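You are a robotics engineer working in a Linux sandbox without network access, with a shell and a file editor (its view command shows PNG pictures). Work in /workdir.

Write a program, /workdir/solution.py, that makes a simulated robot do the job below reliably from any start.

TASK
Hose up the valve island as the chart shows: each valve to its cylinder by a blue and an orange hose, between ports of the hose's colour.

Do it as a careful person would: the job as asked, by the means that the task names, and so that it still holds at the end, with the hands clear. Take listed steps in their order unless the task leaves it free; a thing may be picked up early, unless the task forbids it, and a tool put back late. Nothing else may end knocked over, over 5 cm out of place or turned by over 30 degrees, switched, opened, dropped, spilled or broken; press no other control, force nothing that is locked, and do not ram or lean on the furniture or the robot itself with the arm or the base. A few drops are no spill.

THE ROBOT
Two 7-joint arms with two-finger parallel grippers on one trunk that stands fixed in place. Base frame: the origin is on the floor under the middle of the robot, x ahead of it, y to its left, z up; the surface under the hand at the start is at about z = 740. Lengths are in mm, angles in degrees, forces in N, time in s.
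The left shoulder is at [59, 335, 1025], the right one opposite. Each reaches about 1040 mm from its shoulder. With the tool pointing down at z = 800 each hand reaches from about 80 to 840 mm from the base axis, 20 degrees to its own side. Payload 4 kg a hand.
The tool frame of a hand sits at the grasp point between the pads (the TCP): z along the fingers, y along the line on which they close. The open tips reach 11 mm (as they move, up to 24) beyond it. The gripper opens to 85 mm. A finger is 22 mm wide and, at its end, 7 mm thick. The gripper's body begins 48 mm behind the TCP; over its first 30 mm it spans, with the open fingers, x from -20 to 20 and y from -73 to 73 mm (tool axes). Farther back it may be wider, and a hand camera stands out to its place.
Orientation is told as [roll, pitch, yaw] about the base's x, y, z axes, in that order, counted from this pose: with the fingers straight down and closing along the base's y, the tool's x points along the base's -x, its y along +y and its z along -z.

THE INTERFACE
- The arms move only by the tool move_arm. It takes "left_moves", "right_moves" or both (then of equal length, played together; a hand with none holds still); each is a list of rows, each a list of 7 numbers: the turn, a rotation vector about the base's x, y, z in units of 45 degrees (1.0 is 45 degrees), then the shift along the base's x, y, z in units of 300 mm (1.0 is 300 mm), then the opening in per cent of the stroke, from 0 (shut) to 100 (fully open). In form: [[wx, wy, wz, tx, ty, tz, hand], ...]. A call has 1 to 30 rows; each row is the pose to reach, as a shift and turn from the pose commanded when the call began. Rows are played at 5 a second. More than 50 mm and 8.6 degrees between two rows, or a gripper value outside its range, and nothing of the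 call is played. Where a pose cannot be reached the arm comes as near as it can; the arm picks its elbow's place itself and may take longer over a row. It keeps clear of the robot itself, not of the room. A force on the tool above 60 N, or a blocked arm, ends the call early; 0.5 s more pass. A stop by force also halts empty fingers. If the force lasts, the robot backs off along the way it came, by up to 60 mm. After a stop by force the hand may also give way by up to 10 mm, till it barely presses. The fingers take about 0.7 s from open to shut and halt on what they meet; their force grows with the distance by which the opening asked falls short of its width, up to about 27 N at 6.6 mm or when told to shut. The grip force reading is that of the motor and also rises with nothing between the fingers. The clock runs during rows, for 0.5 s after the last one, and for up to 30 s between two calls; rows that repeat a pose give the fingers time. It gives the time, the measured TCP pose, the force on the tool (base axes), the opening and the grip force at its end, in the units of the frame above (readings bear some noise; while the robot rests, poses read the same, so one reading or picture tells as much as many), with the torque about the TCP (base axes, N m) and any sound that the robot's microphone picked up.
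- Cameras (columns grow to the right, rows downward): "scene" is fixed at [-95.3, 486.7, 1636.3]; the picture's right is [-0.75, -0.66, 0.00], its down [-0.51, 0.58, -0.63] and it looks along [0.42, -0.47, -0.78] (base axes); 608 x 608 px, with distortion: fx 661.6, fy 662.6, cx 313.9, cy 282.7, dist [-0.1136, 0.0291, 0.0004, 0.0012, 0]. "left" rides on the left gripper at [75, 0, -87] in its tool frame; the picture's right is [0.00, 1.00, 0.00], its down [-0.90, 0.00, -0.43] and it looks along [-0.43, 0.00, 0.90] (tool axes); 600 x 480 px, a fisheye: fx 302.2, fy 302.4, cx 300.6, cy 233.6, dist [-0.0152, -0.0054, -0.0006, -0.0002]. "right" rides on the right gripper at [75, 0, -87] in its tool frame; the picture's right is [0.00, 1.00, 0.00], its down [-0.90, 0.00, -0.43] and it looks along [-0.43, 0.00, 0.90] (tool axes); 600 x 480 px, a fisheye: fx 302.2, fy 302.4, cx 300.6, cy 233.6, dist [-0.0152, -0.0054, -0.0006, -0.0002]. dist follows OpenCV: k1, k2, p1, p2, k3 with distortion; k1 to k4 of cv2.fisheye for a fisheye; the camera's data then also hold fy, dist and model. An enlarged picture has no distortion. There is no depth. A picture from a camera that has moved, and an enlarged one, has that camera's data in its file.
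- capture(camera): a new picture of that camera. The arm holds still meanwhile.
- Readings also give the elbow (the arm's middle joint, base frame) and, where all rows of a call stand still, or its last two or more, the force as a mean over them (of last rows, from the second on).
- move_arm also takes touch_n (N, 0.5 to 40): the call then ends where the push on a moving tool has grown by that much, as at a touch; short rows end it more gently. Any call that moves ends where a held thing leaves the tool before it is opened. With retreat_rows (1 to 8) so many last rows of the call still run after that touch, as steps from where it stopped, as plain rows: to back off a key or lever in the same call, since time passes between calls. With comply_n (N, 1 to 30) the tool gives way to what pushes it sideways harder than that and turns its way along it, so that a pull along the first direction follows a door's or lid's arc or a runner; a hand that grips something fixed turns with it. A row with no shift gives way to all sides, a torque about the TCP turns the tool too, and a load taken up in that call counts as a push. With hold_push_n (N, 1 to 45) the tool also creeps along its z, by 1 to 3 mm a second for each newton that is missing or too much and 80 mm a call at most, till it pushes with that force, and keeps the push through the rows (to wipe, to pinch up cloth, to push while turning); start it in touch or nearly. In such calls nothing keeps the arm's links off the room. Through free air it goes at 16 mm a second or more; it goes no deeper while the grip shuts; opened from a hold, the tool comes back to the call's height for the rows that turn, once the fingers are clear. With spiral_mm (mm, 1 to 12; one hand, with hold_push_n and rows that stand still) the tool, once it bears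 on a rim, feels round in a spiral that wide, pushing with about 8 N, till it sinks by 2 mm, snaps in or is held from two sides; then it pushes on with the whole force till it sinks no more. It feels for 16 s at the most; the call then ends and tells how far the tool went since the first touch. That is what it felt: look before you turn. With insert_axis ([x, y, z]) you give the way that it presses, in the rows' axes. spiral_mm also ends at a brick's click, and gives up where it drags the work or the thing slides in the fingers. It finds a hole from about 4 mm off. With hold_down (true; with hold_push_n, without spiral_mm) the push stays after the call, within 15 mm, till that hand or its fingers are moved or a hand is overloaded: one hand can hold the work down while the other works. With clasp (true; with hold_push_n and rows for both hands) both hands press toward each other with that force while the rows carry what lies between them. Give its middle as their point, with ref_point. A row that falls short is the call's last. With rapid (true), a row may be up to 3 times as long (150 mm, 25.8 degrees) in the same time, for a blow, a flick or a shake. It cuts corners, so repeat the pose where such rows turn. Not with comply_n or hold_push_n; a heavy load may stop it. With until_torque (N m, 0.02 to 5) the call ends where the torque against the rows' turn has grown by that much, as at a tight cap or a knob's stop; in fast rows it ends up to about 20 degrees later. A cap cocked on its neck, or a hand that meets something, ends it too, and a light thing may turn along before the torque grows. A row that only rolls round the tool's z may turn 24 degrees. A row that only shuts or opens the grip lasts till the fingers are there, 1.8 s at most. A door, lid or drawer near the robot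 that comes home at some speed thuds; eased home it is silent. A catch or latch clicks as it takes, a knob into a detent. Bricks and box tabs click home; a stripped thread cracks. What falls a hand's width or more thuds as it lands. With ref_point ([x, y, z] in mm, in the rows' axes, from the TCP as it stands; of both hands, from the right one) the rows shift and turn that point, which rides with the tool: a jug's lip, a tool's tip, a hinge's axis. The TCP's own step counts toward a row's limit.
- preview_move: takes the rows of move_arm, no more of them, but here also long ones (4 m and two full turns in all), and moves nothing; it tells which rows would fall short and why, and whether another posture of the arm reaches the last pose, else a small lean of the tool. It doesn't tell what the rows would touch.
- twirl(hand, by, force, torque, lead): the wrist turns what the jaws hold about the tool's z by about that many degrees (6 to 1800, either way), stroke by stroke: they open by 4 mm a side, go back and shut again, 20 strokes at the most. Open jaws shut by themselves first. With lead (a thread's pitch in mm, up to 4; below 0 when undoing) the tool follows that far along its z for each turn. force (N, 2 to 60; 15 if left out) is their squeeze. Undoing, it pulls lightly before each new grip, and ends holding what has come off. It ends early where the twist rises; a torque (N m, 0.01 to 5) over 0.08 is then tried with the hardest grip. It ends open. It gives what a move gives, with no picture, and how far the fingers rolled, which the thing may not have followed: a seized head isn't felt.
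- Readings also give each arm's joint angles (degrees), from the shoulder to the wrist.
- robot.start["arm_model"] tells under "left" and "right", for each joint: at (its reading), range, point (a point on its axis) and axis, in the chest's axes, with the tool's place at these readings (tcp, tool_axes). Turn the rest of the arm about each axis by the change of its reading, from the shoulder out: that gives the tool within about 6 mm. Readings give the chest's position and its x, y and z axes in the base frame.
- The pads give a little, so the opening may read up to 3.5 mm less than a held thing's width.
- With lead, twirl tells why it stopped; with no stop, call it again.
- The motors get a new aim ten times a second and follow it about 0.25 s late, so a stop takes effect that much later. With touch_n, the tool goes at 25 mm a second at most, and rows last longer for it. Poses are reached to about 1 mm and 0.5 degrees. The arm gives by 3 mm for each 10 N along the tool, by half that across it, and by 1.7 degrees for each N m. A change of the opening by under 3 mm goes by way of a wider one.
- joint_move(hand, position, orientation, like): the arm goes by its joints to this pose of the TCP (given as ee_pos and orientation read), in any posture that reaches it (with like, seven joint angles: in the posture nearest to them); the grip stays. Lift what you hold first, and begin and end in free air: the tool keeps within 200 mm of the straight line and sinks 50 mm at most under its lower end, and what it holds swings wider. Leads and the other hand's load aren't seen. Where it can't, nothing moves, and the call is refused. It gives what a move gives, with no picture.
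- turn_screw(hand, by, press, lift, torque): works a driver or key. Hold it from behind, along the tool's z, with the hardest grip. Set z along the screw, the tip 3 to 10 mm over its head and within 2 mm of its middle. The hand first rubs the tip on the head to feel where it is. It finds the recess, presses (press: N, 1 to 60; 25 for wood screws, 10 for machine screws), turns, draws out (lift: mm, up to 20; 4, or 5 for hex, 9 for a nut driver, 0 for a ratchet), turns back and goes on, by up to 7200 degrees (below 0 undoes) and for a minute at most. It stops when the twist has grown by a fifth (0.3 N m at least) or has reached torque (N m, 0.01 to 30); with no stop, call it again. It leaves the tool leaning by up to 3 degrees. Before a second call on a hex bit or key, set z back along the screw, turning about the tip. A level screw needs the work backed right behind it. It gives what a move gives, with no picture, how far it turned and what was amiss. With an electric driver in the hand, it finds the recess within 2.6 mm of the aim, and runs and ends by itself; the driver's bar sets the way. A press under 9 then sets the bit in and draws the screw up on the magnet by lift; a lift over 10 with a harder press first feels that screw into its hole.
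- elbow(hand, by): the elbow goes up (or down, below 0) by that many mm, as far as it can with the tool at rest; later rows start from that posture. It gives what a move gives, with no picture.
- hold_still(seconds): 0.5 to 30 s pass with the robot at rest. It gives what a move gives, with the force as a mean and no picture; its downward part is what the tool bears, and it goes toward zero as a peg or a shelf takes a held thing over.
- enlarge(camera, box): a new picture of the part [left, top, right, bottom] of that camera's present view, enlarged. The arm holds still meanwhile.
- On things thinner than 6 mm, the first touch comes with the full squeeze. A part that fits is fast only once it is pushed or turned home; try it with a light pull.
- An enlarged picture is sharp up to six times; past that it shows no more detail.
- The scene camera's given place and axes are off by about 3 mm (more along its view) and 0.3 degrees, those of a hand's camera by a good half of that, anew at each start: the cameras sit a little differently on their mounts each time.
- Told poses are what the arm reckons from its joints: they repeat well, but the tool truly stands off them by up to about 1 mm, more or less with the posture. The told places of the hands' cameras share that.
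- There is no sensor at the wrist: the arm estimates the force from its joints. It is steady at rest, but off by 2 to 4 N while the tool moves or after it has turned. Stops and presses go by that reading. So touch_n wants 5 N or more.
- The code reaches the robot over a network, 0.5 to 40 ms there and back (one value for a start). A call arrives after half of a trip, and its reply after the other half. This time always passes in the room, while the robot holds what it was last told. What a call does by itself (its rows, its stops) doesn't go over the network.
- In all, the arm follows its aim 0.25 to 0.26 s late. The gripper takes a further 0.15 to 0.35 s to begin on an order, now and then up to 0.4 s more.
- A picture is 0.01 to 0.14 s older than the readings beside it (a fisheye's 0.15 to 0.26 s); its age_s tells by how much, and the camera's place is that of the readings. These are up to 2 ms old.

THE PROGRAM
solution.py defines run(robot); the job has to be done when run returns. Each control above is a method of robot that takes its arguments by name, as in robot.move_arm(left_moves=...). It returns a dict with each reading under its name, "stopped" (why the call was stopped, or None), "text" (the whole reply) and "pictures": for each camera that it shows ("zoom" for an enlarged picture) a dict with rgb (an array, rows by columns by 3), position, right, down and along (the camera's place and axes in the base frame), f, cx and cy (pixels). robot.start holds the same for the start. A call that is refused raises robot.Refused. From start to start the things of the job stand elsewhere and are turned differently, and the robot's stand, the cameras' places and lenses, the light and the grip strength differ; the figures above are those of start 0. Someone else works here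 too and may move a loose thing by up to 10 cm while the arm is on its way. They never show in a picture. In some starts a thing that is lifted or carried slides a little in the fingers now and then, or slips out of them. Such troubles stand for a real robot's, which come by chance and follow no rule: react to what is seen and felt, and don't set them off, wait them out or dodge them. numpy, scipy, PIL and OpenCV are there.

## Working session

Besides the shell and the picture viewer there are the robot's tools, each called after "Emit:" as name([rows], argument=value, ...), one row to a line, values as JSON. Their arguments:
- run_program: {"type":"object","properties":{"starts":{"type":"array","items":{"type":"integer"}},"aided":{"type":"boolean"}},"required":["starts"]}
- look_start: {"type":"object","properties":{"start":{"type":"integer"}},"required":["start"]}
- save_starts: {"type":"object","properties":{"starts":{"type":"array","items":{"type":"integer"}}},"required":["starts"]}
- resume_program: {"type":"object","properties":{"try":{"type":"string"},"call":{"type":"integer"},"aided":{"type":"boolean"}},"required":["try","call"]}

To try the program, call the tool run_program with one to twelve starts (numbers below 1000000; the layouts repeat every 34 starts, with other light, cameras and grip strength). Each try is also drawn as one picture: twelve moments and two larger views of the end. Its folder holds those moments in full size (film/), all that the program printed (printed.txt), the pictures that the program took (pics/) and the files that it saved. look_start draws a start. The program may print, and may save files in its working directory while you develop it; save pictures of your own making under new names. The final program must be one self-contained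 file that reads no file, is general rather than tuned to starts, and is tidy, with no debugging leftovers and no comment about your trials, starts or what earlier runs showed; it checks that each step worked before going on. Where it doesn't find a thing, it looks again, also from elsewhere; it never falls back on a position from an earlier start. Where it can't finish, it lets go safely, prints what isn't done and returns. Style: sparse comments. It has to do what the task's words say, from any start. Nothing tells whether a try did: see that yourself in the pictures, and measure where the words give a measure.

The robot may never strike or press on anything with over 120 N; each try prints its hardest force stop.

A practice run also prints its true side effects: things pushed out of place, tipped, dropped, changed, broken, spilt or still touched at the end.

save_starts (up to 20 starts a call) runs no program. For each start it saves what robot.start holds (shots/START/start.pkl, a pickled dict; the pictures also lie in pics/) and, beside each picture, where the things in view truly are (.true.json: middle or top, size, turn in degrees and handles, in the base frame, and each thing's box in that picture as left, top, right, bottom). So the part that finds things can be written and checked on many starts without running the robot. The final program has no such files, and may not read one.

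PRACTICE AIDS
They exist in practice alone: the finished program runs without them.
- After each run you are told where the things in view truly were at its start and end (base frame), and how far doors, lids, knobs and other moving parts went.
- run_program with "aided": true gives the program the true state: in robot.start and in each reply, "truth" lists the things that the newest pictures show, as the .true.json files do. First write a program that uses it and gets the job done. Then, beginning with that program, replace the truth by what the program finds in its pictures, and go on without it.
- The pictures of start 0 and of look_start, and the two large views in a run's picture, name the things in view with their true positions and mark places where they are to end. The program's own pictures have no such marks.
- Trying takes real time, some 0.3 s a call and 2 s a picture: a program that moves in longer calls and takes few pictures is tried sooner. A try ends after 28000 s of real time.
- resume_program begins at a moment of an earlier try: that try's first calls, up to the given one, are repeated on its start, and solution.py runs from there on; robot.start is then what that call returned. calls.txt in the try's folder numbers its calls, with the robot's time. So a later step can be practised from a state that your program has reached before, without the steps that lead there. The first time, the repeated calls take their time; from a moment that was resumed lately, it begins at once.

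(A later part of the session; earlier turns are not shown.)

View /workdir/tmp/a.png

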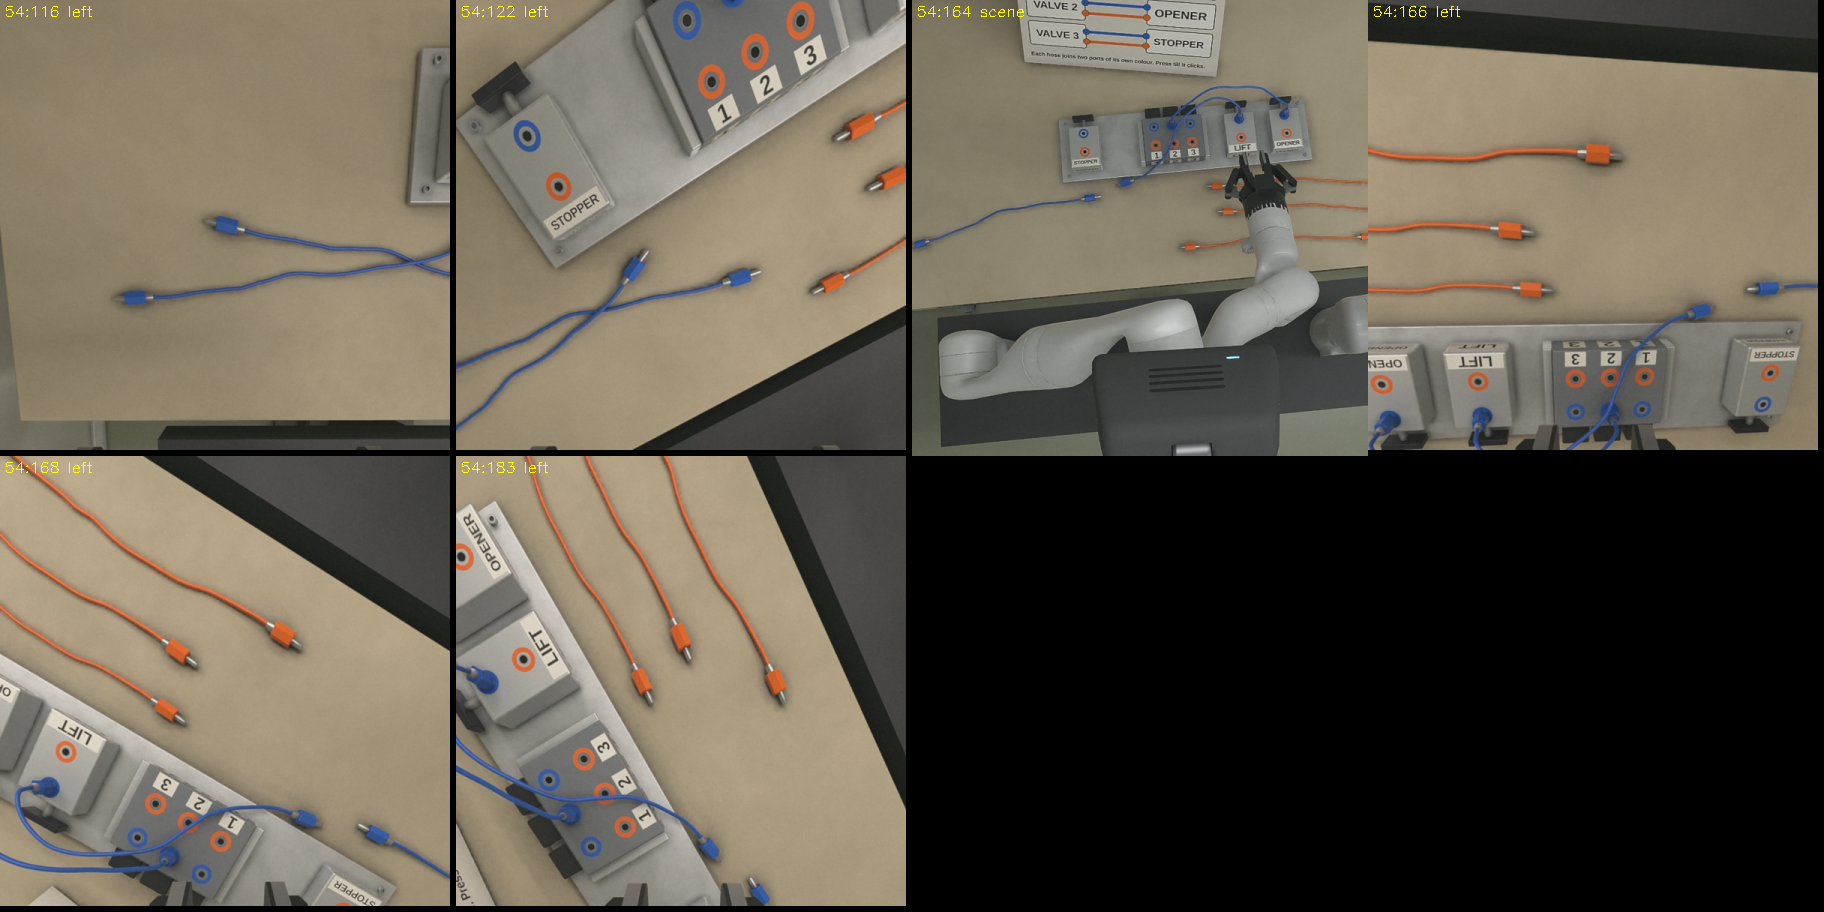

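```bash
cd /workdir && wc -l src/*.py && cat src/a_base.py src/b_kin.py
```

```text
  284 src/a_base.py
   44 src/b_kin.py
  119 src/c_ports.py
  301 src/d_plan.py
  278 src/e_plugs.py
  101 src/f_chart.py
   97 src/g_hold.py
  601 src/h_job.py
   32 src/z_rec.py
 1857 total
"""Hoses up a valve island by its chart.

Both hand cameras are calibrated on the ports, and the chart is read by matching its words to the
labels at the ports. Each plug is then taken off the table with a slanted hand, stood upright and
pressed into its port until it snaps. A last look makes sure that no port has been left empty.
"""

import itertools
from types import SimpleNamespace

import cv2
import numpy as np
from scipy import ndimage
from scipy.optimize import least_squares
from scipy.spatial import cKDTree
from scipy.spatial.transform import Rotation

HANDS = ("left", "right")
COLOURS = ("blue", "orange")
SIDE = {"left": 1, "right": -1}
UP = np.array([0.0, 0.0, 1.0])
DOWN_POSE = np.diag([-1.0, 1.0, -1.0])
TABLE = 740.0

# Sizes of the parts, in mm.
BODY, STEM, COLLAR, BEVEL = 22.0, 13.0, 8.0, 0.8
FLATS, CORNERS = 14.0, 16.1
HOSE, PINCHED = 330.0, 1.5
TETHER, HANGING = 266.0, 368.0
BLOCK_HEIGHT, PLATE_HEIGHT = 48.3, 8.0
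RING_INNER, RING_OUTER, ROW_GAP = 6.0, 10.3, 40.0


class GiveUp(Exception):
    pass


def unit(v):
    v = np.asarray(v, float)
    return v / (np.linalg.norm(v, axis=-1, keepdims=True) + 1e-12)


def norm(v):
    return np.linalg.norm(v, axis=-1)


def turn(axis, degrees):
    return Rotation.from_rotvec(unit(axis) * np.radians(degrees)).as_matrix()


def heading(degrees):
    return np.array([np.cos(np.radians(degrees)), np.sin(np.radians(degrees)), 0.0])


def bearing(v):
    return np.degrees(np.arctan2(v[1], v[0]))


def wrap(degrees):
    return (degrees + 180.0) % 360.0 - 180.0


def level(v):
    return np.asarray(v, float) * [1, 1, 0]


def attitude(yaw, pitch=0.0):
    """The tool pointing down, its fingers swung ahead by pitch, then turned by yaw."""
    return turn(UP, yaw) @ turn([0, 1, 0], -pitch) @ DOWN_POSE


def between(a, b):
    return Rotation.from_matrix(b @ a.T).as_rotvec(degrees=True)


def subdivide(poses, step, swing):
    """Poses along a path, at most step mm and swing degrees apart, without the first."""
    out = []
    for (p0, r0), (p1, r1) in zip(poses, poses[1:]):
        w = between(r0, r1)
        n = int(max(1, np.ceil(norm(p1 - p0) / step), np.ceil(norm(w) / swing)))
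        parts = np.arange(1, n + 1)[:, None] / n
        turns = Rotation.from_rotvec(parts * w, degrees=True).as_matrix()
        out += [(p0 + (p1 - p0) * t, r @ r0) for t, r in zip(parts, turns)]
    return out


class View:
    """A picture with its camera model; fix is the camera's correction in the tool frame."""

    def __init__(self, picture, tool=None, fix=None):
        self.picture, self.tool = picture, tool
        self.rgb = picture["rgb"]
        u, _, vt = np.linalg.svd(np.array([picture[k] for k in ("right", "down", "along")], float))
        self.axes, self.origin = u @ vt, np.array(picture["position"], float)
        if fix is not None:
            self.origin = self.origin + tool[1] @ fix[:3]
            self.axes = self.axes @ Rotation.from_rotvec(tool[1] @ fix[3:], degrees=True).as_matrix().T
        self.focal = np.array([picture["f"], picture.get("fy", picture["f"])], float)
        self.centre = np.array([picture["cx"], picture["cy"]], float)
        self.fisheye = picture.get("model") == "fisheye"
        self.dist = np.array(picture.get("dist", np.zeros(5)), float)
        self._tints, self._chromas = None, {}

    def _spread(self, t):
        t2, k = t * t, self.dist
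        return 1 + t2 * (k[0] + t2 * (k[1] + t2 * (k[2] + t2 * k[3])))

    def pixel(self, points):
        q = (np.asarray(points, float) - self.origin) @ self.axes.T
        if self.fisheye:
            r = norm(q[..., :2]) + 1e-9
            t = np.minimum(np.arctan2(r, q[..., 2]), 1.5)
            return q[..., :2] * (t * self._spread(t) / r)[..., None] * self.focal + self.centre
        x = q[..., :2] / np.maximum(q[..., 2:], 1e-3)
        k1, k2, p1, p2, k3 = self.dist
        a, b = x[..., 0], x[..., 1]
        r2 = np.minimum(a * a + b * b, 2.0)
        g = 1 + r2 * (k1 + r2 * (k2 + r2 * k3))
        x = np.stack([a * g + 2 * p1 * a * b + p2 * (r2 + 2 * a * a),
                      b * g + p1 * (r2 + 2 * b * b) + 2 * p2 * a * b], -1)
        return x * self.focal + self.centre

    def ray(self, pixels):
        x = (np.asarray(pixels, float) - self.centre) / self.focal
        if self.fisheye:
            d = norm(x) + 1e-9
            t = d
            for _ in range(6):
                t = d / self._spread(t)
            return np.concatenate([x * (np.sin(t) / d)[..., None], np.cos(t)[..., None]], -1) @ self.axes
        if self.dist.any():
            x = cv2.undistortPoints(x.reshape(-1, 1, 2), np.eye(3), self.dist).reshape(x.shape)
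        return unit(np.concatenate([x, np.ones(x.shape[:-1] + (1,))], -1)) @ self.axes

    def on_level(self, pixels, z):
        d = self.ray(pixels)
        return self.origin + d * (z - self.origin[2]) / np.minimum(d[..., 2:], -1e-3)

    def sample(self, image, points):
        uv = self.pixel(points).astype(np.float32)
        grid = uv if uv.ndim == 3 else uv.reshape(-1, 1, 2)
        out = cv2.remap(image, grid[..., 0], grid[..., 1], cv2.INTER_LINEAR)
        return out.reshape(uv.shape[:-1] + image.shape[2:])

    def shows(self, points, margin=4):
        uv = self.pixel(points)
        size = np.array(self.rgb.shape[1::-1])
        inside = ((uv > margin) & (uv < size - margin)).all(-1)
        return inside & (norm((uv - self.centre) / self.focal) < 1.05)

    def tint(self, colour):
        """Per pixel, about 1 on a thing of that colour and 0 off it."""
        if self._tints is None:
            r, g, b = cv2.split(np.log(cv2.GaussianBlur(self.rgb.astype(np.float32), (0, 0), 0.6) + 10))
            self._tints = {"orange": np.clip((r - g - 0.14) / 0.4, 0, 1),
                           "blue": np.clip(np.minimum((b - r + 0.05) / 0.8, (b - g + 0.02) / 0.36), 0, 1)}
        return self._tints[colour]

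    def chroma(self, colour):
        """Like tint, but it falls off evenly across a blurred edge."""
        if colour not in self._chromas:
            rgb = cv2.GaussianBlur(self.rgb.astype(np.float32), (0, 0), 0.8)
            mix = np.float32({"blue": (-0.6, -0.4, 1.0), "orange": (1.0, -1.1, 0.0)}[colour])
            self._chromas[colour] = rgb @ mix / np.sqrt(rgb.max(2) + 10)
        return self._chromas[colour]


class Rig:
    """The robot, moved by absolute poses."""

    def __init__(self, robot):
        self.robot, self.now = robot, dict(robot.start)
        self.opening = {h: min(85.0, robot.start[h + "_width"]) for h in HANDS}
        self.fix, self.sounds = dict.fromkeys(HANDS), ""
        self.start_pose = {h: self.pose(h) for h in HANDS}

    def call(self, name, **arguments):
        reply = getattr(self.robot, name)(**arguments)
        self.now.update({k: v for k, v in reply.items() if k.startswith(HANDS)})
        self.sounds += str(reply.get("heard", ""))
        return reply

    def pose(self, hand):
        angles = Rotation.from_euler("xyz", self.now[hand + "_orientation"], degrees=True)
        return np.array(self.now[hand + "_ee_pos"], float), angles.as_matrix() @ DOWN_POSE

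    def joints(self, hand):
        return np.array(self.now[hand + "_joint angles"], float)

    def width(self, hand):
        return self.now[hand + "_width"]

    def force(self, hand):
        return np.array(self.now[hand + "_wrist_force"], float)

    def rows(self, hand, poses):
        p0, r0 = self.pose(hand)
        grip = float(np.clip(self.opening[hand] / 0.85, 0, 100))
        return [[*(between(r0, r) / 45).tolist(), *((p - p0) / 300).tolist(), grip] for p, r in poses]

    def play(self, hand, rows, goal, **options):
        """Gives None if the rows took the hand to the goal, else the reason why not."""
        stop = self.call("move_arm", **{hand + "_moves": rows}, **options)["stopped"]
        p, r = self.pose(hand)
        return stop or ("fell short" if norm(p - goal[0]) > 4 or norm(between(r, goal[1])) > 3 else None)

    def move(self, hand, poses, step=40.0, swing=7.5, **options):
        """Follows the poses; gives None on arrival, else the reason why not."""
        todo = subdivide([self.pose(hand)] + list(poses), step, swing)
        while todo:
            part, todo = subdivide([self.pose(hand), todo[0]], 49.0, 8.4) + todo[1:20], todo[20:]
            stop = self.play(hand, self.rows(hand, part + ([] if todo else part[-1:] * 2)), part[-1], **options)
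            if stop:
                return stop
        return None

    def glide(self, hand, poses, step=36.0):
        """Like move, but it gains and loses speed over the time in which a hanging hose swings to and fro."""
        todo = subdivide([self.pose(hand)] + list(poses), step, 6.5)
        easing = np.convolve(np.ones(5) / 5, np.ones(6) / 6)
        for part in np.array_split(np.arange(len(todo)), -(-len(todo) // 20)):
            rows = np.array(self.rows(hand, [todo[i] for i in part]))
            steps = np.diff(rows[:, :6], axis=0, prepend=0)
            eased = np.cumsum([np.convolve(column, easing) for column in steps.T], 1).T
            stop = self.play(hand, [[*row, rows[0, 6]] for row in eased.tolist()], todo[part[-1]])
            if stop:
                return stop
        return None

    def can_follow(self, hand, poses):
        rows = np.array(self.rows(hand, subdivide([self.pose(hand)] + poses, 1000.0, 40.0)[:30]))
        for before, row in zip(rows[:, :3], rows[1:, :3]):
            row[:] = min(row, row - 8 * unit(row), key=lambda w: norm(w - before))
        text = self.robot.preview_move(**{hand + "_moves": rows.tolist()})["text"]
        dbg("preview", text[:300])
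        return "hand would fall short" not in text

    def nudge(self, hand, step):
        """Turns and shifts the hand's aim, from which a hand under load stands off."""
        row = [*(step[:3] / 45).tolist(), *(step[3:] / 300).tolist(), self.opening[hand] / 0.85]
        return self.call("move_arm", **{hand + "_moves": [row] * 3})["stopped"]

    def bear_down(self, hand, upright, unloaded, limit, play):
        """Pushes down step by step, giving way sideways by up to play, until something snaps or the force passes the limit."""
        (p0, r0), aim, line = self.pose(hand), np.zeros(6), self.pose(hand)[0]
        for _ in range(14):
            force = self.force(hand) - unloaded
            if "snap" in self.sounds or force[2] > limit or norm(aim[3:]) > 42:
                break
            off = level(self.pose(hand)[0] - line)
            aside = off + 0.4 * level(force)
            aside = unit(aside) * min(norm(aside), play)
            step = np.concatenate([0.7 * between(self.pose(hand)[1], upright), 0.75 * (aside - off) - 3 * UP])
            aim += step
            if self.nudge(hand, step):
                (p0, r0), aim = self.pose(hand), np.zeros(6)
        p, r = self.pose(hand)
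        dbg("bore down", _, p - p0, force, self.width(hand), self.sounds)
        relief = np.concatenate([between(r0, r), p - p0]) - aim
        for _ in range(2):
            self.nudge(hand, relief / 2)

    def grip(self, hand, opening):
        self.opening[hand] = opening
        return self.call("move_arm", **{hand + "_moves": self.rows(hand, [self.pose(hand)] * 3)})

    def mounted(self, hand, picture):
        """The picture as a view from the hand's present pose; the camera's mount is taken as rigid."""
        first, (p0, r0), (p, r) = self.robot.start["pictures"][hand], self.start_pose[hand], self.pose(hand)
        place = {k: r @ r0.T @ first[k] for k in ("right", "down", "along")}
        place["position"] = p + r @ r0.T @ (first["position"] - p0)
        return View({**picture, **place}, (p, r), self.fix[hand])

    def look(self, hand, target=None, radius=0.0):
        """A new picture, enlarged around the target if there is one."""
        if target is None:
            return self.mounted(hand, self.robot.capture(camera=hand)["pictures"][hand])
        camera = self.mounted(hand, self.robot.start["pictures"][hand])
        half = camera.focal * np.arctan2(radius, norm(target - camera.origin))
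        size = np.array(camera.rgb.shape[1::-1])
        middle = np.clip(camera.pixel(target), 10, size - 10)
        box = [*np.maximum(middle - half, 0), *np.minimum(middle + half, size)]
        return self.mounted(hand, self.robot.enlarge(camera=hand, box=[int(v) for v in box])["pictures"]["zoom"])


class Arm:
    """Joint model of one arm; all methods take many postures at once."""

    def __init__(self, model, reading):
        axes = np.array(reading["chest axes"], float).T
        chest = np.array(reading["chest position"], float)
        self.zero = np.array(model["at"], float)
        self.low, self.high = np.array(model["range"], float).T
        self.points = np.array(model["point"]) @ axes.T + chest
        self.axes = unit(np.array(model["axis"]) @ axes.T)
        self.tcp = axes @ model["tcp"] + chest
        self.tool = axes @ np.array(model["tool_axes"]).T
        self.cross = np.array([np.cross(np.eye(3), a) for a in self.axes])

    def forward(self, q):
        angle = np.radians(q - self.zero)
        r, t = np.tile(np.eye(3), (len(q), 1, 1)), np.zeros((len(q), 3))
        points, axes = [], []
        for i, k in enumerate(self.cross):
            a = angle[:, i, None, None]
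            points.append(r @ self.points[i] + t)
            axes.append(r @ self.axes[i])
            r = r @ (np.eye(3) + np.sin(a) * k + (1 - np.cos(a)) * (k @ k))
            t = points[-1] - r @ self.points[i]
        return r @ self.tcp + t, r @ self.tool, np.stack(points, 1), np.stack(axes, 1)

    def approach(self, q, p, r, rounds=2):
        """Least joint motion toward the poses; gives the postures and how far they fall short."""
        for _ in range(rounds + 1):
            at, tool, points, axes = self.forward(q)
            error = np.hstack([(p - at) / 300, Rotation.from_matrix(r @ tool.transpose(0, 2, 1)).as_rotvec()])
            if _ == rounds:
                return q, 300 * norm(error)
            jacobian = np.concatenate([np.cross(axes, at[:, None] - points) / 300, axes], -1)
            free = np.ones(q.shape + (1,))
            for _ in range(2):
                j = jacobian * free
                step = j @ np.linalg.solve(j.transpose(0, 2, 1) @ j + 1e-3 * np.eye(6), error[..., None])
                step = np.degrees(step[..., 0])
                free[((q >= self.high) & (step > 0)) | ((q <= self.low) & (step < 0))] = 0
            step *= np.minimum(1, 25 / (np.abs(step).max(1, keepdims=True) + 1e-9))
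            q = np.clip(q + step, self.low, self.high)
```

```bash
cd /workdir && cat src/d_plan.py src/g_hold.py
```

```text
def box_distance(points, low, high):
    """Signed distance from the points to the nearest of the boxes."""
    out = np.maximum(low - points[..., None, :], points[..., None, :] - high)
    return (norm(np.maximum(out, 0)) + np.minimum(out.max(-1), 0)).min(-1)


def finger_reach(opening):
    return 24.0 - 13.0 * (max(opening - 10.0, 0.0) / 75.0) ** 2


def hand_balls(opening):
    """The hand as balls (x, y, z, radius) in the tool frame."""
    y, tip = opening / 2, finger_reach(opening)
    half = [(x, y + 3.5, tip - back, 3.5) for x in (-7.5, 0, 7.5) for back in (3.5, 11, 19)]
    half += [(x, y + 7, tip - back, 7) for x in (-5, 5) for back in (27, 37)]
    half += [(0, y + 13, tip - 52, 14), (0, 0.5 * y + 20, -52, 21), (0, 0.3 * y + 46, -68, 19), (55, 25, -165, 32)]
    middle = [(0, 0, -92, 42), (0, 0, -125, 42), (83, 0, -99, 25), (60, 0, -115, 25), (-52, 0, -115, 28)]
    middle += [(0, 0, z, 50) for z in (-170, -220, -270, -310)]
    return np.array(half + [(a, -b, c, r) for a, b, c, r in half] + middle, float)


class Bench:
    """The plate with its ports and what stands around it; local axes are ahead, left and up."""

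    def __init__(self, pairs):
        self.pairs = pairs
        flat = (pairs - pairs.mean(0))[..., :2].reshape(-1, 2)
        left = np.linalg.svd(flat)[2][0]
        self.left = np.append(left * np.sign(left[1]), 0.0)
        self.ahead = np.cross(self.left, UP)
        self.axes = np.array([self.ahead, self.left, UP])
        across = pairs[:, 0] @ self.left
        first = int(np.argmin(across[:-2] - across[2:]))
        self.valves = [first, first + 1, first + 2]
        self.cylinders = [i for i in range(len(pairs)) if i not in self.valves]
        self.origin = level(pairs[first + 1, 0])
        self.top = pairs[..., 2].mean()
        self.table = self.top - BLOCK_HEIGHT
        self.hoses, self.filled, self.chart, self.clutter = [], set(), None, np.zeros((0, 3))

    def local(self, points):
        return (np.asarray(points, float) - self.origin) @ self.axes.T

    def world(self, ahead, left, z):
        return self.origin + np.array([ahead, left, z]) @ self.axes

    def port(self, key):
        return self.pairs[key[0], ("orange", "blue").index(key[1])]

    def side(self, first, second):
        return np.sign((self.port(second) - self.port(first)) @ self.left)

    def solid_distance(self, points):
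        u = self.local(self.pairs[:, 0])[:, 1]
        boxes = [(-53, u.min() - 50, 0, 66, u.max() + 52, self.table + PLATE_HEIGHT)]
        boxes += [(-36, left - 30, 0, 82, left + 30, self.top) for left in u]
        for ahead, left, _ in (self.local(self.port(key)) for key in self.filled):
            boxes.append((ahead - 8, left - 8, 0, ahead + 8, left + 8, self.top + BODY + COLLAR))
        boxes, p = np.array(boxes), self.local(points)
        ahead, left, height = p[..., 0], p[..., 1], p[..., 2] - self.table
        chart = np.maximum(np.maximum(0.89 * (80 - ahead) + 0.45 * height, height - 285), np.abs(left) - 450)
        return np.min([box_distance(p, boxes[:, :3], boxes[:, 3:]), height, chart, 800 - left, 440 - ahead], 0)

    def missing(self, colour=None):
        """The hoses, each as its two ports, that are still to be laid."""
        return [ports for ports in self.hoses if not self.filled.issuperset(ports) and colour in (None, ports[0][1])]

    def arch(self, ports):
        a, b = (self.port(key) + (BODY + COLLAR) * UP for key in ports)
        t = np.linspace(0, np.pi, 30)[:, None]
        rise = np.sqrt(max(HOSE ** 2 - norm(b - a) ** 2, 0)) * 0.4
        return a + (b - a) * (1 - np.cos(t)) / 2 + rise * np.sin(t) * UP

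    def arch_distance(self, points):
        arches = [self.arch(ports) for ports in self.hoses if self.filled.issuperset(ports)]
        return cKDTree(np.vstack(arches)).query(points)[0] if arches else np.full(points.shape[:-1], 1e3)


class Planner:
    """Rates paths of a hand by how the arm would follow them, and takes the arm to where they begin."""

    TRUNK = (np.array([[-85, -425, 820], [-70, -70, 0], [-20, -35, 0], [-90, -170, 1480]], float),
             np.array([[145, 425, 897], [90, 70, 897], [60, 35, 1500], [150, 170, 1800]], float))
    COMFORT = np.array([55.0, 15.0, 35.0, 12.0, 25.0, 15.0, 25.0])

    def __init__(self, rig):
        self.rig, self.bench = rig, None
        start = rig.robot.start
        self.arms = {h: Arm(start["arm_model"][h], start) for h in HANDS}
        self.seeds = np.random.default_rng(0).uniform(-1, 1, (120, 7)) * [120, 60, 120, 30, 170, 100, 170]
        self.seeds += [0, 25, 0, 95, 0, 0, 0]
        self.parked = {}

    def limbs(self, hand, q):
        """Points along the upper arm, the forearm and the hand."""
        tcp, _, points, _ = self.arms[hand].forward(q)
        t = np.array([0.25, 0.5, 0.75, 1.0])[:, None]
        ends = points[:, 1], points[:, 3], points[:, 5], tcp + 0.2 * (points[:, 5] - tcp)
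        return np.concatenate([a[:, None] + (b - a)[:, None] * t for a, b in zip(ends, ends[1:])], 1)

    def strain(self, hand, q, other=None):
        """The cost of postures: joints near their ends and links near things."""
        arm, peer = self.arms[hand], HANDS[hand == "left"]
        margin = np.minimum(q - arm.low, arm.high - q)
        limbs = self.limbs(hand, q)
        peer_limbs = self.limbs(peer, (self.rig.joints(peer) if other is None else other)[None])[0]
        posts = np.array([self.arms[h].points[1] - z * UP for h in HANDS for z in (0, 80)])
        own = np.concatenate([limbs[:, :4], np.broadcast_to(posts, (len(q), 4, 3))], 1)
        gaps = [box_distance(limbs[:, 1:], *self.TRUNK).min(1) - 55,
                norm(limbs[:, :, None] - peer_limbs).min((1, 2)) - 135,
                norm(limbs[:, 7:, None] - own[:, None]).min((1, 2)) - 115]
        if self.bench:
            gaps.append(self.bench.solid_distance(limbs[:, :9]).min(1) - 65)
        gap = np.min(gaps, 0)
        cost = (np.maximum(1 - margin / self.COMFORT, 0) ** 2).sum(1) * 10 + np.maximum(1 - gap / 50, 0) ** 2 * 10
        cost += np.maximum(1150 - limbs[:, 3, 2], 0) / 40
        return np.where((margin.min(1) < 1) | (gap < 0), np.inf, cost)

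    def postures(self, hand, pose):
        """Different postures of the arm that reach the pose."""
        seeds = np.vstack([self.rig.joints(hand), self.seeds])
        q, short = self.arms[hand].approach(seeds, *pose, rounds=22)
        kept = []
        for one in q[short < 1]:
            if all(np.abs(one - other).max() > 18 for other in kept):
                kept.append(one)
        return np.array(kept).reshape(-1, 7)

    @staticmethod
    def sampled(paths, step=35.0, swing=7.0):
        """Paths with equally many waypoints as arrays of finely spaced poses."""
        p = np.array([[pose[0] for pose in path] for path in paths])
        r = np.array([[pose[1] for pose in path] for path in paths])
        places, turns = [p[:, 0]], [r[:, 0]]
        for k in range(p.shape[1] - 1):
            shift = p[:, k + 1] - p[:, k]
            w = Rotation.from_matrix(r[:, k + 1] @ r[:, k].transpose(0, 2, 1)).as_rotvec(degrees=True)
            n = int(np.ceil(max(norm(shift).max() / step, norm(w).max() / swing, 1)))
            for t in np.arange(1, n + 1) / n:
                places.append(p[:, k] + t * shift)
                turns.append(Rotation.from_rotvec(t * w, degrees=True).as_matrix() @ r[:, k])
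        return np.stack(places, 1), np.stack(turns, 1)

    def hand_cost(self, paths, opening):
        """Per path, the cost of the hand's nearness to solid things and to laid hoses."""
        if self.bench is None:
            return np.zeros(len(paths))
        p, r = self.sampled(paths, 15.0)
        balls = hand_balls(opening)
        centres = p[:, :, None] + np.einsum("nkij,bj->nkbi", r, balls[:, :3])
        gap = np.array([(self.bench.solid_distance(c) - balls[:, 3]).min() for c in centres])
        brush = np.maximum(8 - (self.bench.arch_distance(centres) - balls[:, 3]).min((1, 2)), 0)
        return np.where(gap < 0, np.inf, brush ** 2 / 60)

    def follow(self, hand, paths, q, which, other=None):
        """Runs posture q[i] along paths[which[i]]; gives the costs and the last postures."""
        p, r = self.sampled(paths)
        q, worst = q.copy(), np.zeros(len(q))
        for k in range(p.shape[1]):
            live = np.flatnonzero(np.isfinite(worst))
            if not len(live):
                break
            new, short = self.arms[hand].approach(q[live], p[which[live], k], r[which[live], k])
            jump = np.maximum(np.abs(new - q[live]).max(1) - 15, 0) / 4
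            cost = np.where(short > 6, np.inf, self.strain(hand, new, other) + jump)
            q[live], worst[live] = new, np.maximum(worst[live], cost)
        return worst, q

    def choose(self, hand, opening, beginning, endings, extra):
        """The best (cost, index of the ending, first posture) for paths that begin alike; None if there is none."""
        other, base = self.parked[HANDS[hand == "left"]], self.hand_cost([beginning], opening)[0]
        starts = self.postures(hand, beginning[0]) if np.isfinite(base) else []
        if not len(starts):
            return None
        early, middles = self.follow(hand, [beginning], starts, np.zeros(len(starts), int), other)
        paths = [beginning[-1:] + ending for ending in endings]
        which, first = np.indices((len(paths), len(starts))).reshape(2, -1)[:, np.tile(np.isfinite(early), len(paths))]
        if not len(which):
            return None
        late, _ = self.follow(hand, paths, middles[first], which, other)
        total = base + np.maximum(early[first], late) + np.array(extra)[which]
        total += np.abs(starts[first] - self.rig.joints(hand)).max(1) / 200
        best, tried = (np.inf,), set()
        for i in np.argsort(total):
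            if total[i] < best[0] and which[i] not in tried:
                tried.add(which[i])
                cost = total[i] + self.hand_cost([paths[which[i]]], opening)[0]
                best = min(best, (cost, which[i], starts[first[i]]), key=lambda b: b[0])
        return best if len(best) > 1 else None

    def direct(self, hand, paths):
        """Costs and last postures for following each path from where the arm is."""
        paths = [[self.rig.pose(hand)] + list(path) for path in paths]
        q = np.tile(self.rig.joints(hand), (len(paths), 1))
        worst, q = self.follow(hand, paths, q, np.arange(len(paths)))
        return worst + self.hand_cost(paths, self.rig.opening[hand]), q

    def swing_is_clear(self, hand, start, goal):
        q = start + np.linspace(0, 1, 25)[:, None] * (goal - start)
        tcp, tool, _, _ = self.arms[hand].forward(q)
        limbs = self.limbs(hand, q)
        if self.bench is None:
            return True
        balls = hand_balls(self.rig.opening[hand])
        centres = tcp[:, None] + np.einsum("kij,bj->kbi", tool, balls[:, :3])
        gap = np.minimum(self.bench.solid_distance(centres), self.bench.arch_distance(centres)) - balls[:, 3]
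        return gap[1:].min() > 10 and self.bench.solid_distance(limbs).min() > 62

    def swing(self, hand, q, pose=None):
        """Takes the arm to posture q by its joints."""
        if not self.swing_is_clear(hand, self.rig.joints(hand), q):
            return False
        p, r = pose or [x[0] for x in self.arms[hand].forward(q[None])[:2]]
        angles = Rotation.from_matrix(r @ DOWN_POSE).as_euler("xyz", degrees=True)
        try:
            self.rig.call("joint_move", hand=hand, position=p.tolist(), orientation=angles.tolist(), like=q.tolist())
        except self.rig.robot.Refused:
            return False
        return norm(self.rig.pose(hand)[0] - p) < 8

    def swing_in_two(self, hand, q, pose=None):
        """Like swing, but some of the joints turn before the others."""
        start = self.rig.joints(hand)
        halts = start + np.array(list(itertools.product((0, 1), repeat=7))[2:-2]) * (q - start)
        tcp = self.arms[hand].forward(np.vstack([start, q, halts]))[0]
        cost = self.strain(hand, halts) + (norm(tcp[2:] - tcp[0]) ** 2 + norm(tcp[2:] - tcp[1]) ** 2) / 1e5
        clear = (halts[i] for i in np.argsort(cost) if np.isfinite(cost[i])
                 and self.swing_is_clear(hand, start, halts[i]) and self.swing_is_clear(hand, halts[i], q))
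        return any(self.swing(hand, halt) and self.swing(hand, q, pose) for halt in itertools.islice(clear, 4))

    def go(self, hand, pose, posture=None):
        """Takes an empty hand through free air to the pose, in that posture if one is given."""
        cost, q = self.direct(hand, [[pose]])
        if cost[0] < 6 and (posture is None or np.abs(q[0] - posture).max() < 8):
            if self.rig.move(hand, [pose], step=48, swing=8.3) is None:
                return True
        if posture is None:
            q = self.postures(hand, pose)
            cost = self.strain(hand, q) + np.abs(q - self.rig.joints(hand)).max(1) / 60 if len(q) else []
            choices = [q[i] for i in np.argsort(cost)[:4] if np.isfinite(cost[i])]
        else:
            choices = [posture]
        if any(self.swing(hand, q, pose) for q in choices):
            return True
        if choices and self.park(hand):
            return any(self.swing(hand, q, pose) for q in choices) or self.swing_in_two(hand, choices[0], pose)
        return False

    def choose_parking(self):
        for hand in HANDS:
            pose = np.array([300.0, 410.0 * SIDE[hand], 1220.0]), attitude(180)
            q = self.postures(hand, pose)
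            self.parked[hand] = q[np.argmin(np.abs(q[:, 2:5:2]).sum(1) + np.abs(q[:, 0]) + np.abs(q[:, 6]))]

    def is_parked(self, hand):
        return np.abs(self.rig.joints(hand) - self.parked[hand]).max() < 25

    def park(self, hand):
        """Takes the hand up and to its own side, out of the other's way."""
        goal = self.parked[hand]
        if self.is_parked(hand) or self.swing(hand, goal):
            return True
        p, r = (x[0] for x in self.arms[hand].forward(goal[None])[:2])
        here, tool = self.rig.pose(hand)
        upright = attitude(bearing(tool[:, 1]) - 90)
        ways = [[(np.array([*at[:2], max(here[2], z)]), turned)]
                for z in (1100, 1200) for at in (here, (here + p) / 2, p) for turned in (tool, upright)]
        costs, ends = self.direct(hand, ways)
        for i in np.argsort(costs):
            if np.isfinite(costs[i]) and self.swing_is_clear(hand, ends[i], goal):
                self.rig.move(hand, ways[i], step=48)
                break
        if self.swing(hand, goal) or self.swing_in_two(hand, goal):
            return True
        q = self.postures(hand, (p, r))
        return any(self.swing(hand, one, (p, r)) for one in q[np.isfinite(self.strain(hand, q))][:4])

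    def viewing_pose(self, hand, eye, target, yaw):
        """The pose from which the camera at eye has the target in the part that the fingers leave free."""
        picture = self.rig.robot.start["pictures"][hand]
        start = self.rig.start_pose[hand]
        mount = start[1].T @ (picture["position"] - start[0])
        sight = start[1].T @ unit(picture["along"] - 0.33 * np.array(picture["down"]))
        r = attitude(yaw)
        r = Rotation.align_vectors([unit(target - eye)], [r @ sight])[0].as_matrix() @ r
        return eye - r @ mount, r

    def view_from(self, hand, eyes, target, yaws=range(0, 360, 30)):
        """Takes the hand's camera to the first of the eyes that it can reach, aimed at the target."""
        for eye in eyes:
            poses = [self.viewing_pose(hand, eye, target, yaw) for yaw in yaws]
            poses.sort(key=lambda pose: norm(between(pose[1], self.rig.pose(hand)[1])))
            cost = self.direct(hand, [[pose] for pose in poses])[0] + np.arange(len(poses)) * 0.5
            best = int(np.argmin(cost))
            order = [best] if cost[best] < 6 else range(len(poses))
            free = self.hand_cost([[pose] for pose in poses], self.rig.opening[hand]) == 0
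            if any(free[i] and self.go(hand, poses[i]) for i in order):
                return True
        return False


class Hold:
    """How the fingers hold a plug: its middle, its axis and its back, in the tool frame."""

    def __init__(self, centre, axis, back):
        self.centre, self.axis, self.back = (np.array(v, float) for v in (centre, axis, back))
        self.axes = np.array([self.axis, np.cross(self.back, self.axis), self.back])

    def pose(self, centre, axis, back=UP):
        back = unit(back - (back @ axis) * axis)
        r = np.column_stack([axis, np.cross(back, axis), back]) @ self.axes
        return centre - r @ self.centre, r

    def path(self, legs):
        return [self.pose(*at) for leg in legs for at in leg]

    def insertion(self, port, back):
        """The poses before the port, high and low over it, in it and out of the plug's way."""
        seat = port + BODY / 2 * UP
        return [self.pose(seat + d, -UP, back) for d in
                ((STEM + 18) * UP + 65 * back, (STEM + 14) * UP, (STEM + 3) * UP, 0 * UP, 42 * back + 20 * UP)]


def slanted_hold(degrees):
    """The fingers lean over the hose, with one corner just off the table and the other just short of the plug's face."""
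    axis, back = turn([0, 1, 0], -degrees) @ [1, 0, 0], turn([0, 1, 0], -degrees) @ -UP
    return Hold(axis * (CORNER @ axis - BODY / 2 + 1.5) + back * (CORNER * [-1, 1, 1] @ back + FLATS / 2 - 0.9), axis, back)


# Slanted fingers leave the plug's tip and hose free; upright ones only serve to move a plug on the table.
CORNER = np.array([11.0, 0.0, 24.0])
SLANTED = [slanted_hold(30), slanted_hold(43)]
UPRIGHT = [Hold([0, 0, 18], [sign, 0, 0], [0, 0, -1]) for sign in (1, -1)]
LEANS = (-50, -25, 0, 25, 50)
ROOM = 34.0


def raised(pose, height):
    return pose[0] + height * UP, pose[1]


def finger_room(pose, obstacles, opening):
    """The least gap between the obstacles and the fingers as they come down and shut."""
    near = obstacles[norm(obstacles[:, :3] - pose[0]) < 90]
    if not len(near):
        return 20.0
    p = (near[:, :3] - pose[0]) @ pose[1]
    p[:, 1] = np.abs(p[:, 1])
    tip = finger_reach(CORNERS)
    low = np.array([[-11, CORNERS / 2 + 0.5, tip - 22], [-11, CORNERS / 2 + 0.5, -40]])
    high = np.array([[11, opening / 2 + 7, tip], [11, opening / 2 + 14, tip - 22]])
    return min((box_distance(p, low, high) - near[:, 3]).min(), 20.0)


def clearance(places, clutter):
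    return cKDTree(clutter[:, :2]).query(places[..., :2])[0]


def crowding(places, clutter, wanted=55.0):
    """How poor these places are for a plug that is to be picked up there."""
    return np.maximum(wanted - clearance(places, clutter), 0) / 6


def best_apart(costs, places, count, apart):
    chosen = []
    for i in np.argsort(costs):
        if len(chosen) < count and all(norm(places[i] - places[j]) > apart for j in chosen):
            chosen.append(i)
    return chosen


def hoist(bench, plug, tail):
    """Legs of (middle, axis) for a plug to peel its hose off the table, till the other end hangs free."""
    ahead, left, _ = bench.local(tail + 60 * unit(plug.centre - tail))
    top, start = bench.world(np.clip(ahead, -200, -130), left, 0), level(plug.centre)
    axis = unit(level(plug.axis) + 1e-3 * bench.left)
    path = [(start + t * (top - start) + (bench.table + h * HANGING) * UP, axis)
            for t, h in ((0.16, 0.47), (0.52, 0.76), (1, 0.87), (1, 1))]
    return [path[:-1], path[-1:]]


def lay_down(bench, start, rest, inward):
    """Ways, turning either way round, for a plug to lower its hanging hose so that the other end comes to lie at rest."""
    over, touching, *laying = [(rest + s * inward + (bench.table + h) * UP, inward)
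                               for s, h in ((20, HANGING), (25, 328), (100, 305), (170, 280))]
    swing = wrap(bearing(inward) - bearing(start[1]))
    swings = [swing] + [swing - 360 * np.sign(swing)] * int(abs(swing) > 125)
    return [[[((start[0] + over[0]) / 2, turn(UP, a / 2) @ start[1]), over], [touching], laying] for a in swings]


def stand_up(bench, start, port, back):
    """The (middle, axis, back) of a plug as it turns upright on its way to the front of a port."""
    first, last = (Hold(np.zeros(3), *axes).axes.T for axes in ((start[1], unit(UP - start[1][2] * start[1])), (-UP, back)))
    half = Rotation.from_rotvec(between(first, last) / 2, degrees=True).as_matrix() @ first
    end = level(port) + 85 * back + (bench.table + 150) * UP
    return [((start[0] + end) / 2, half[:, 0], half[:, 2]), (end, -UP, back)]
```

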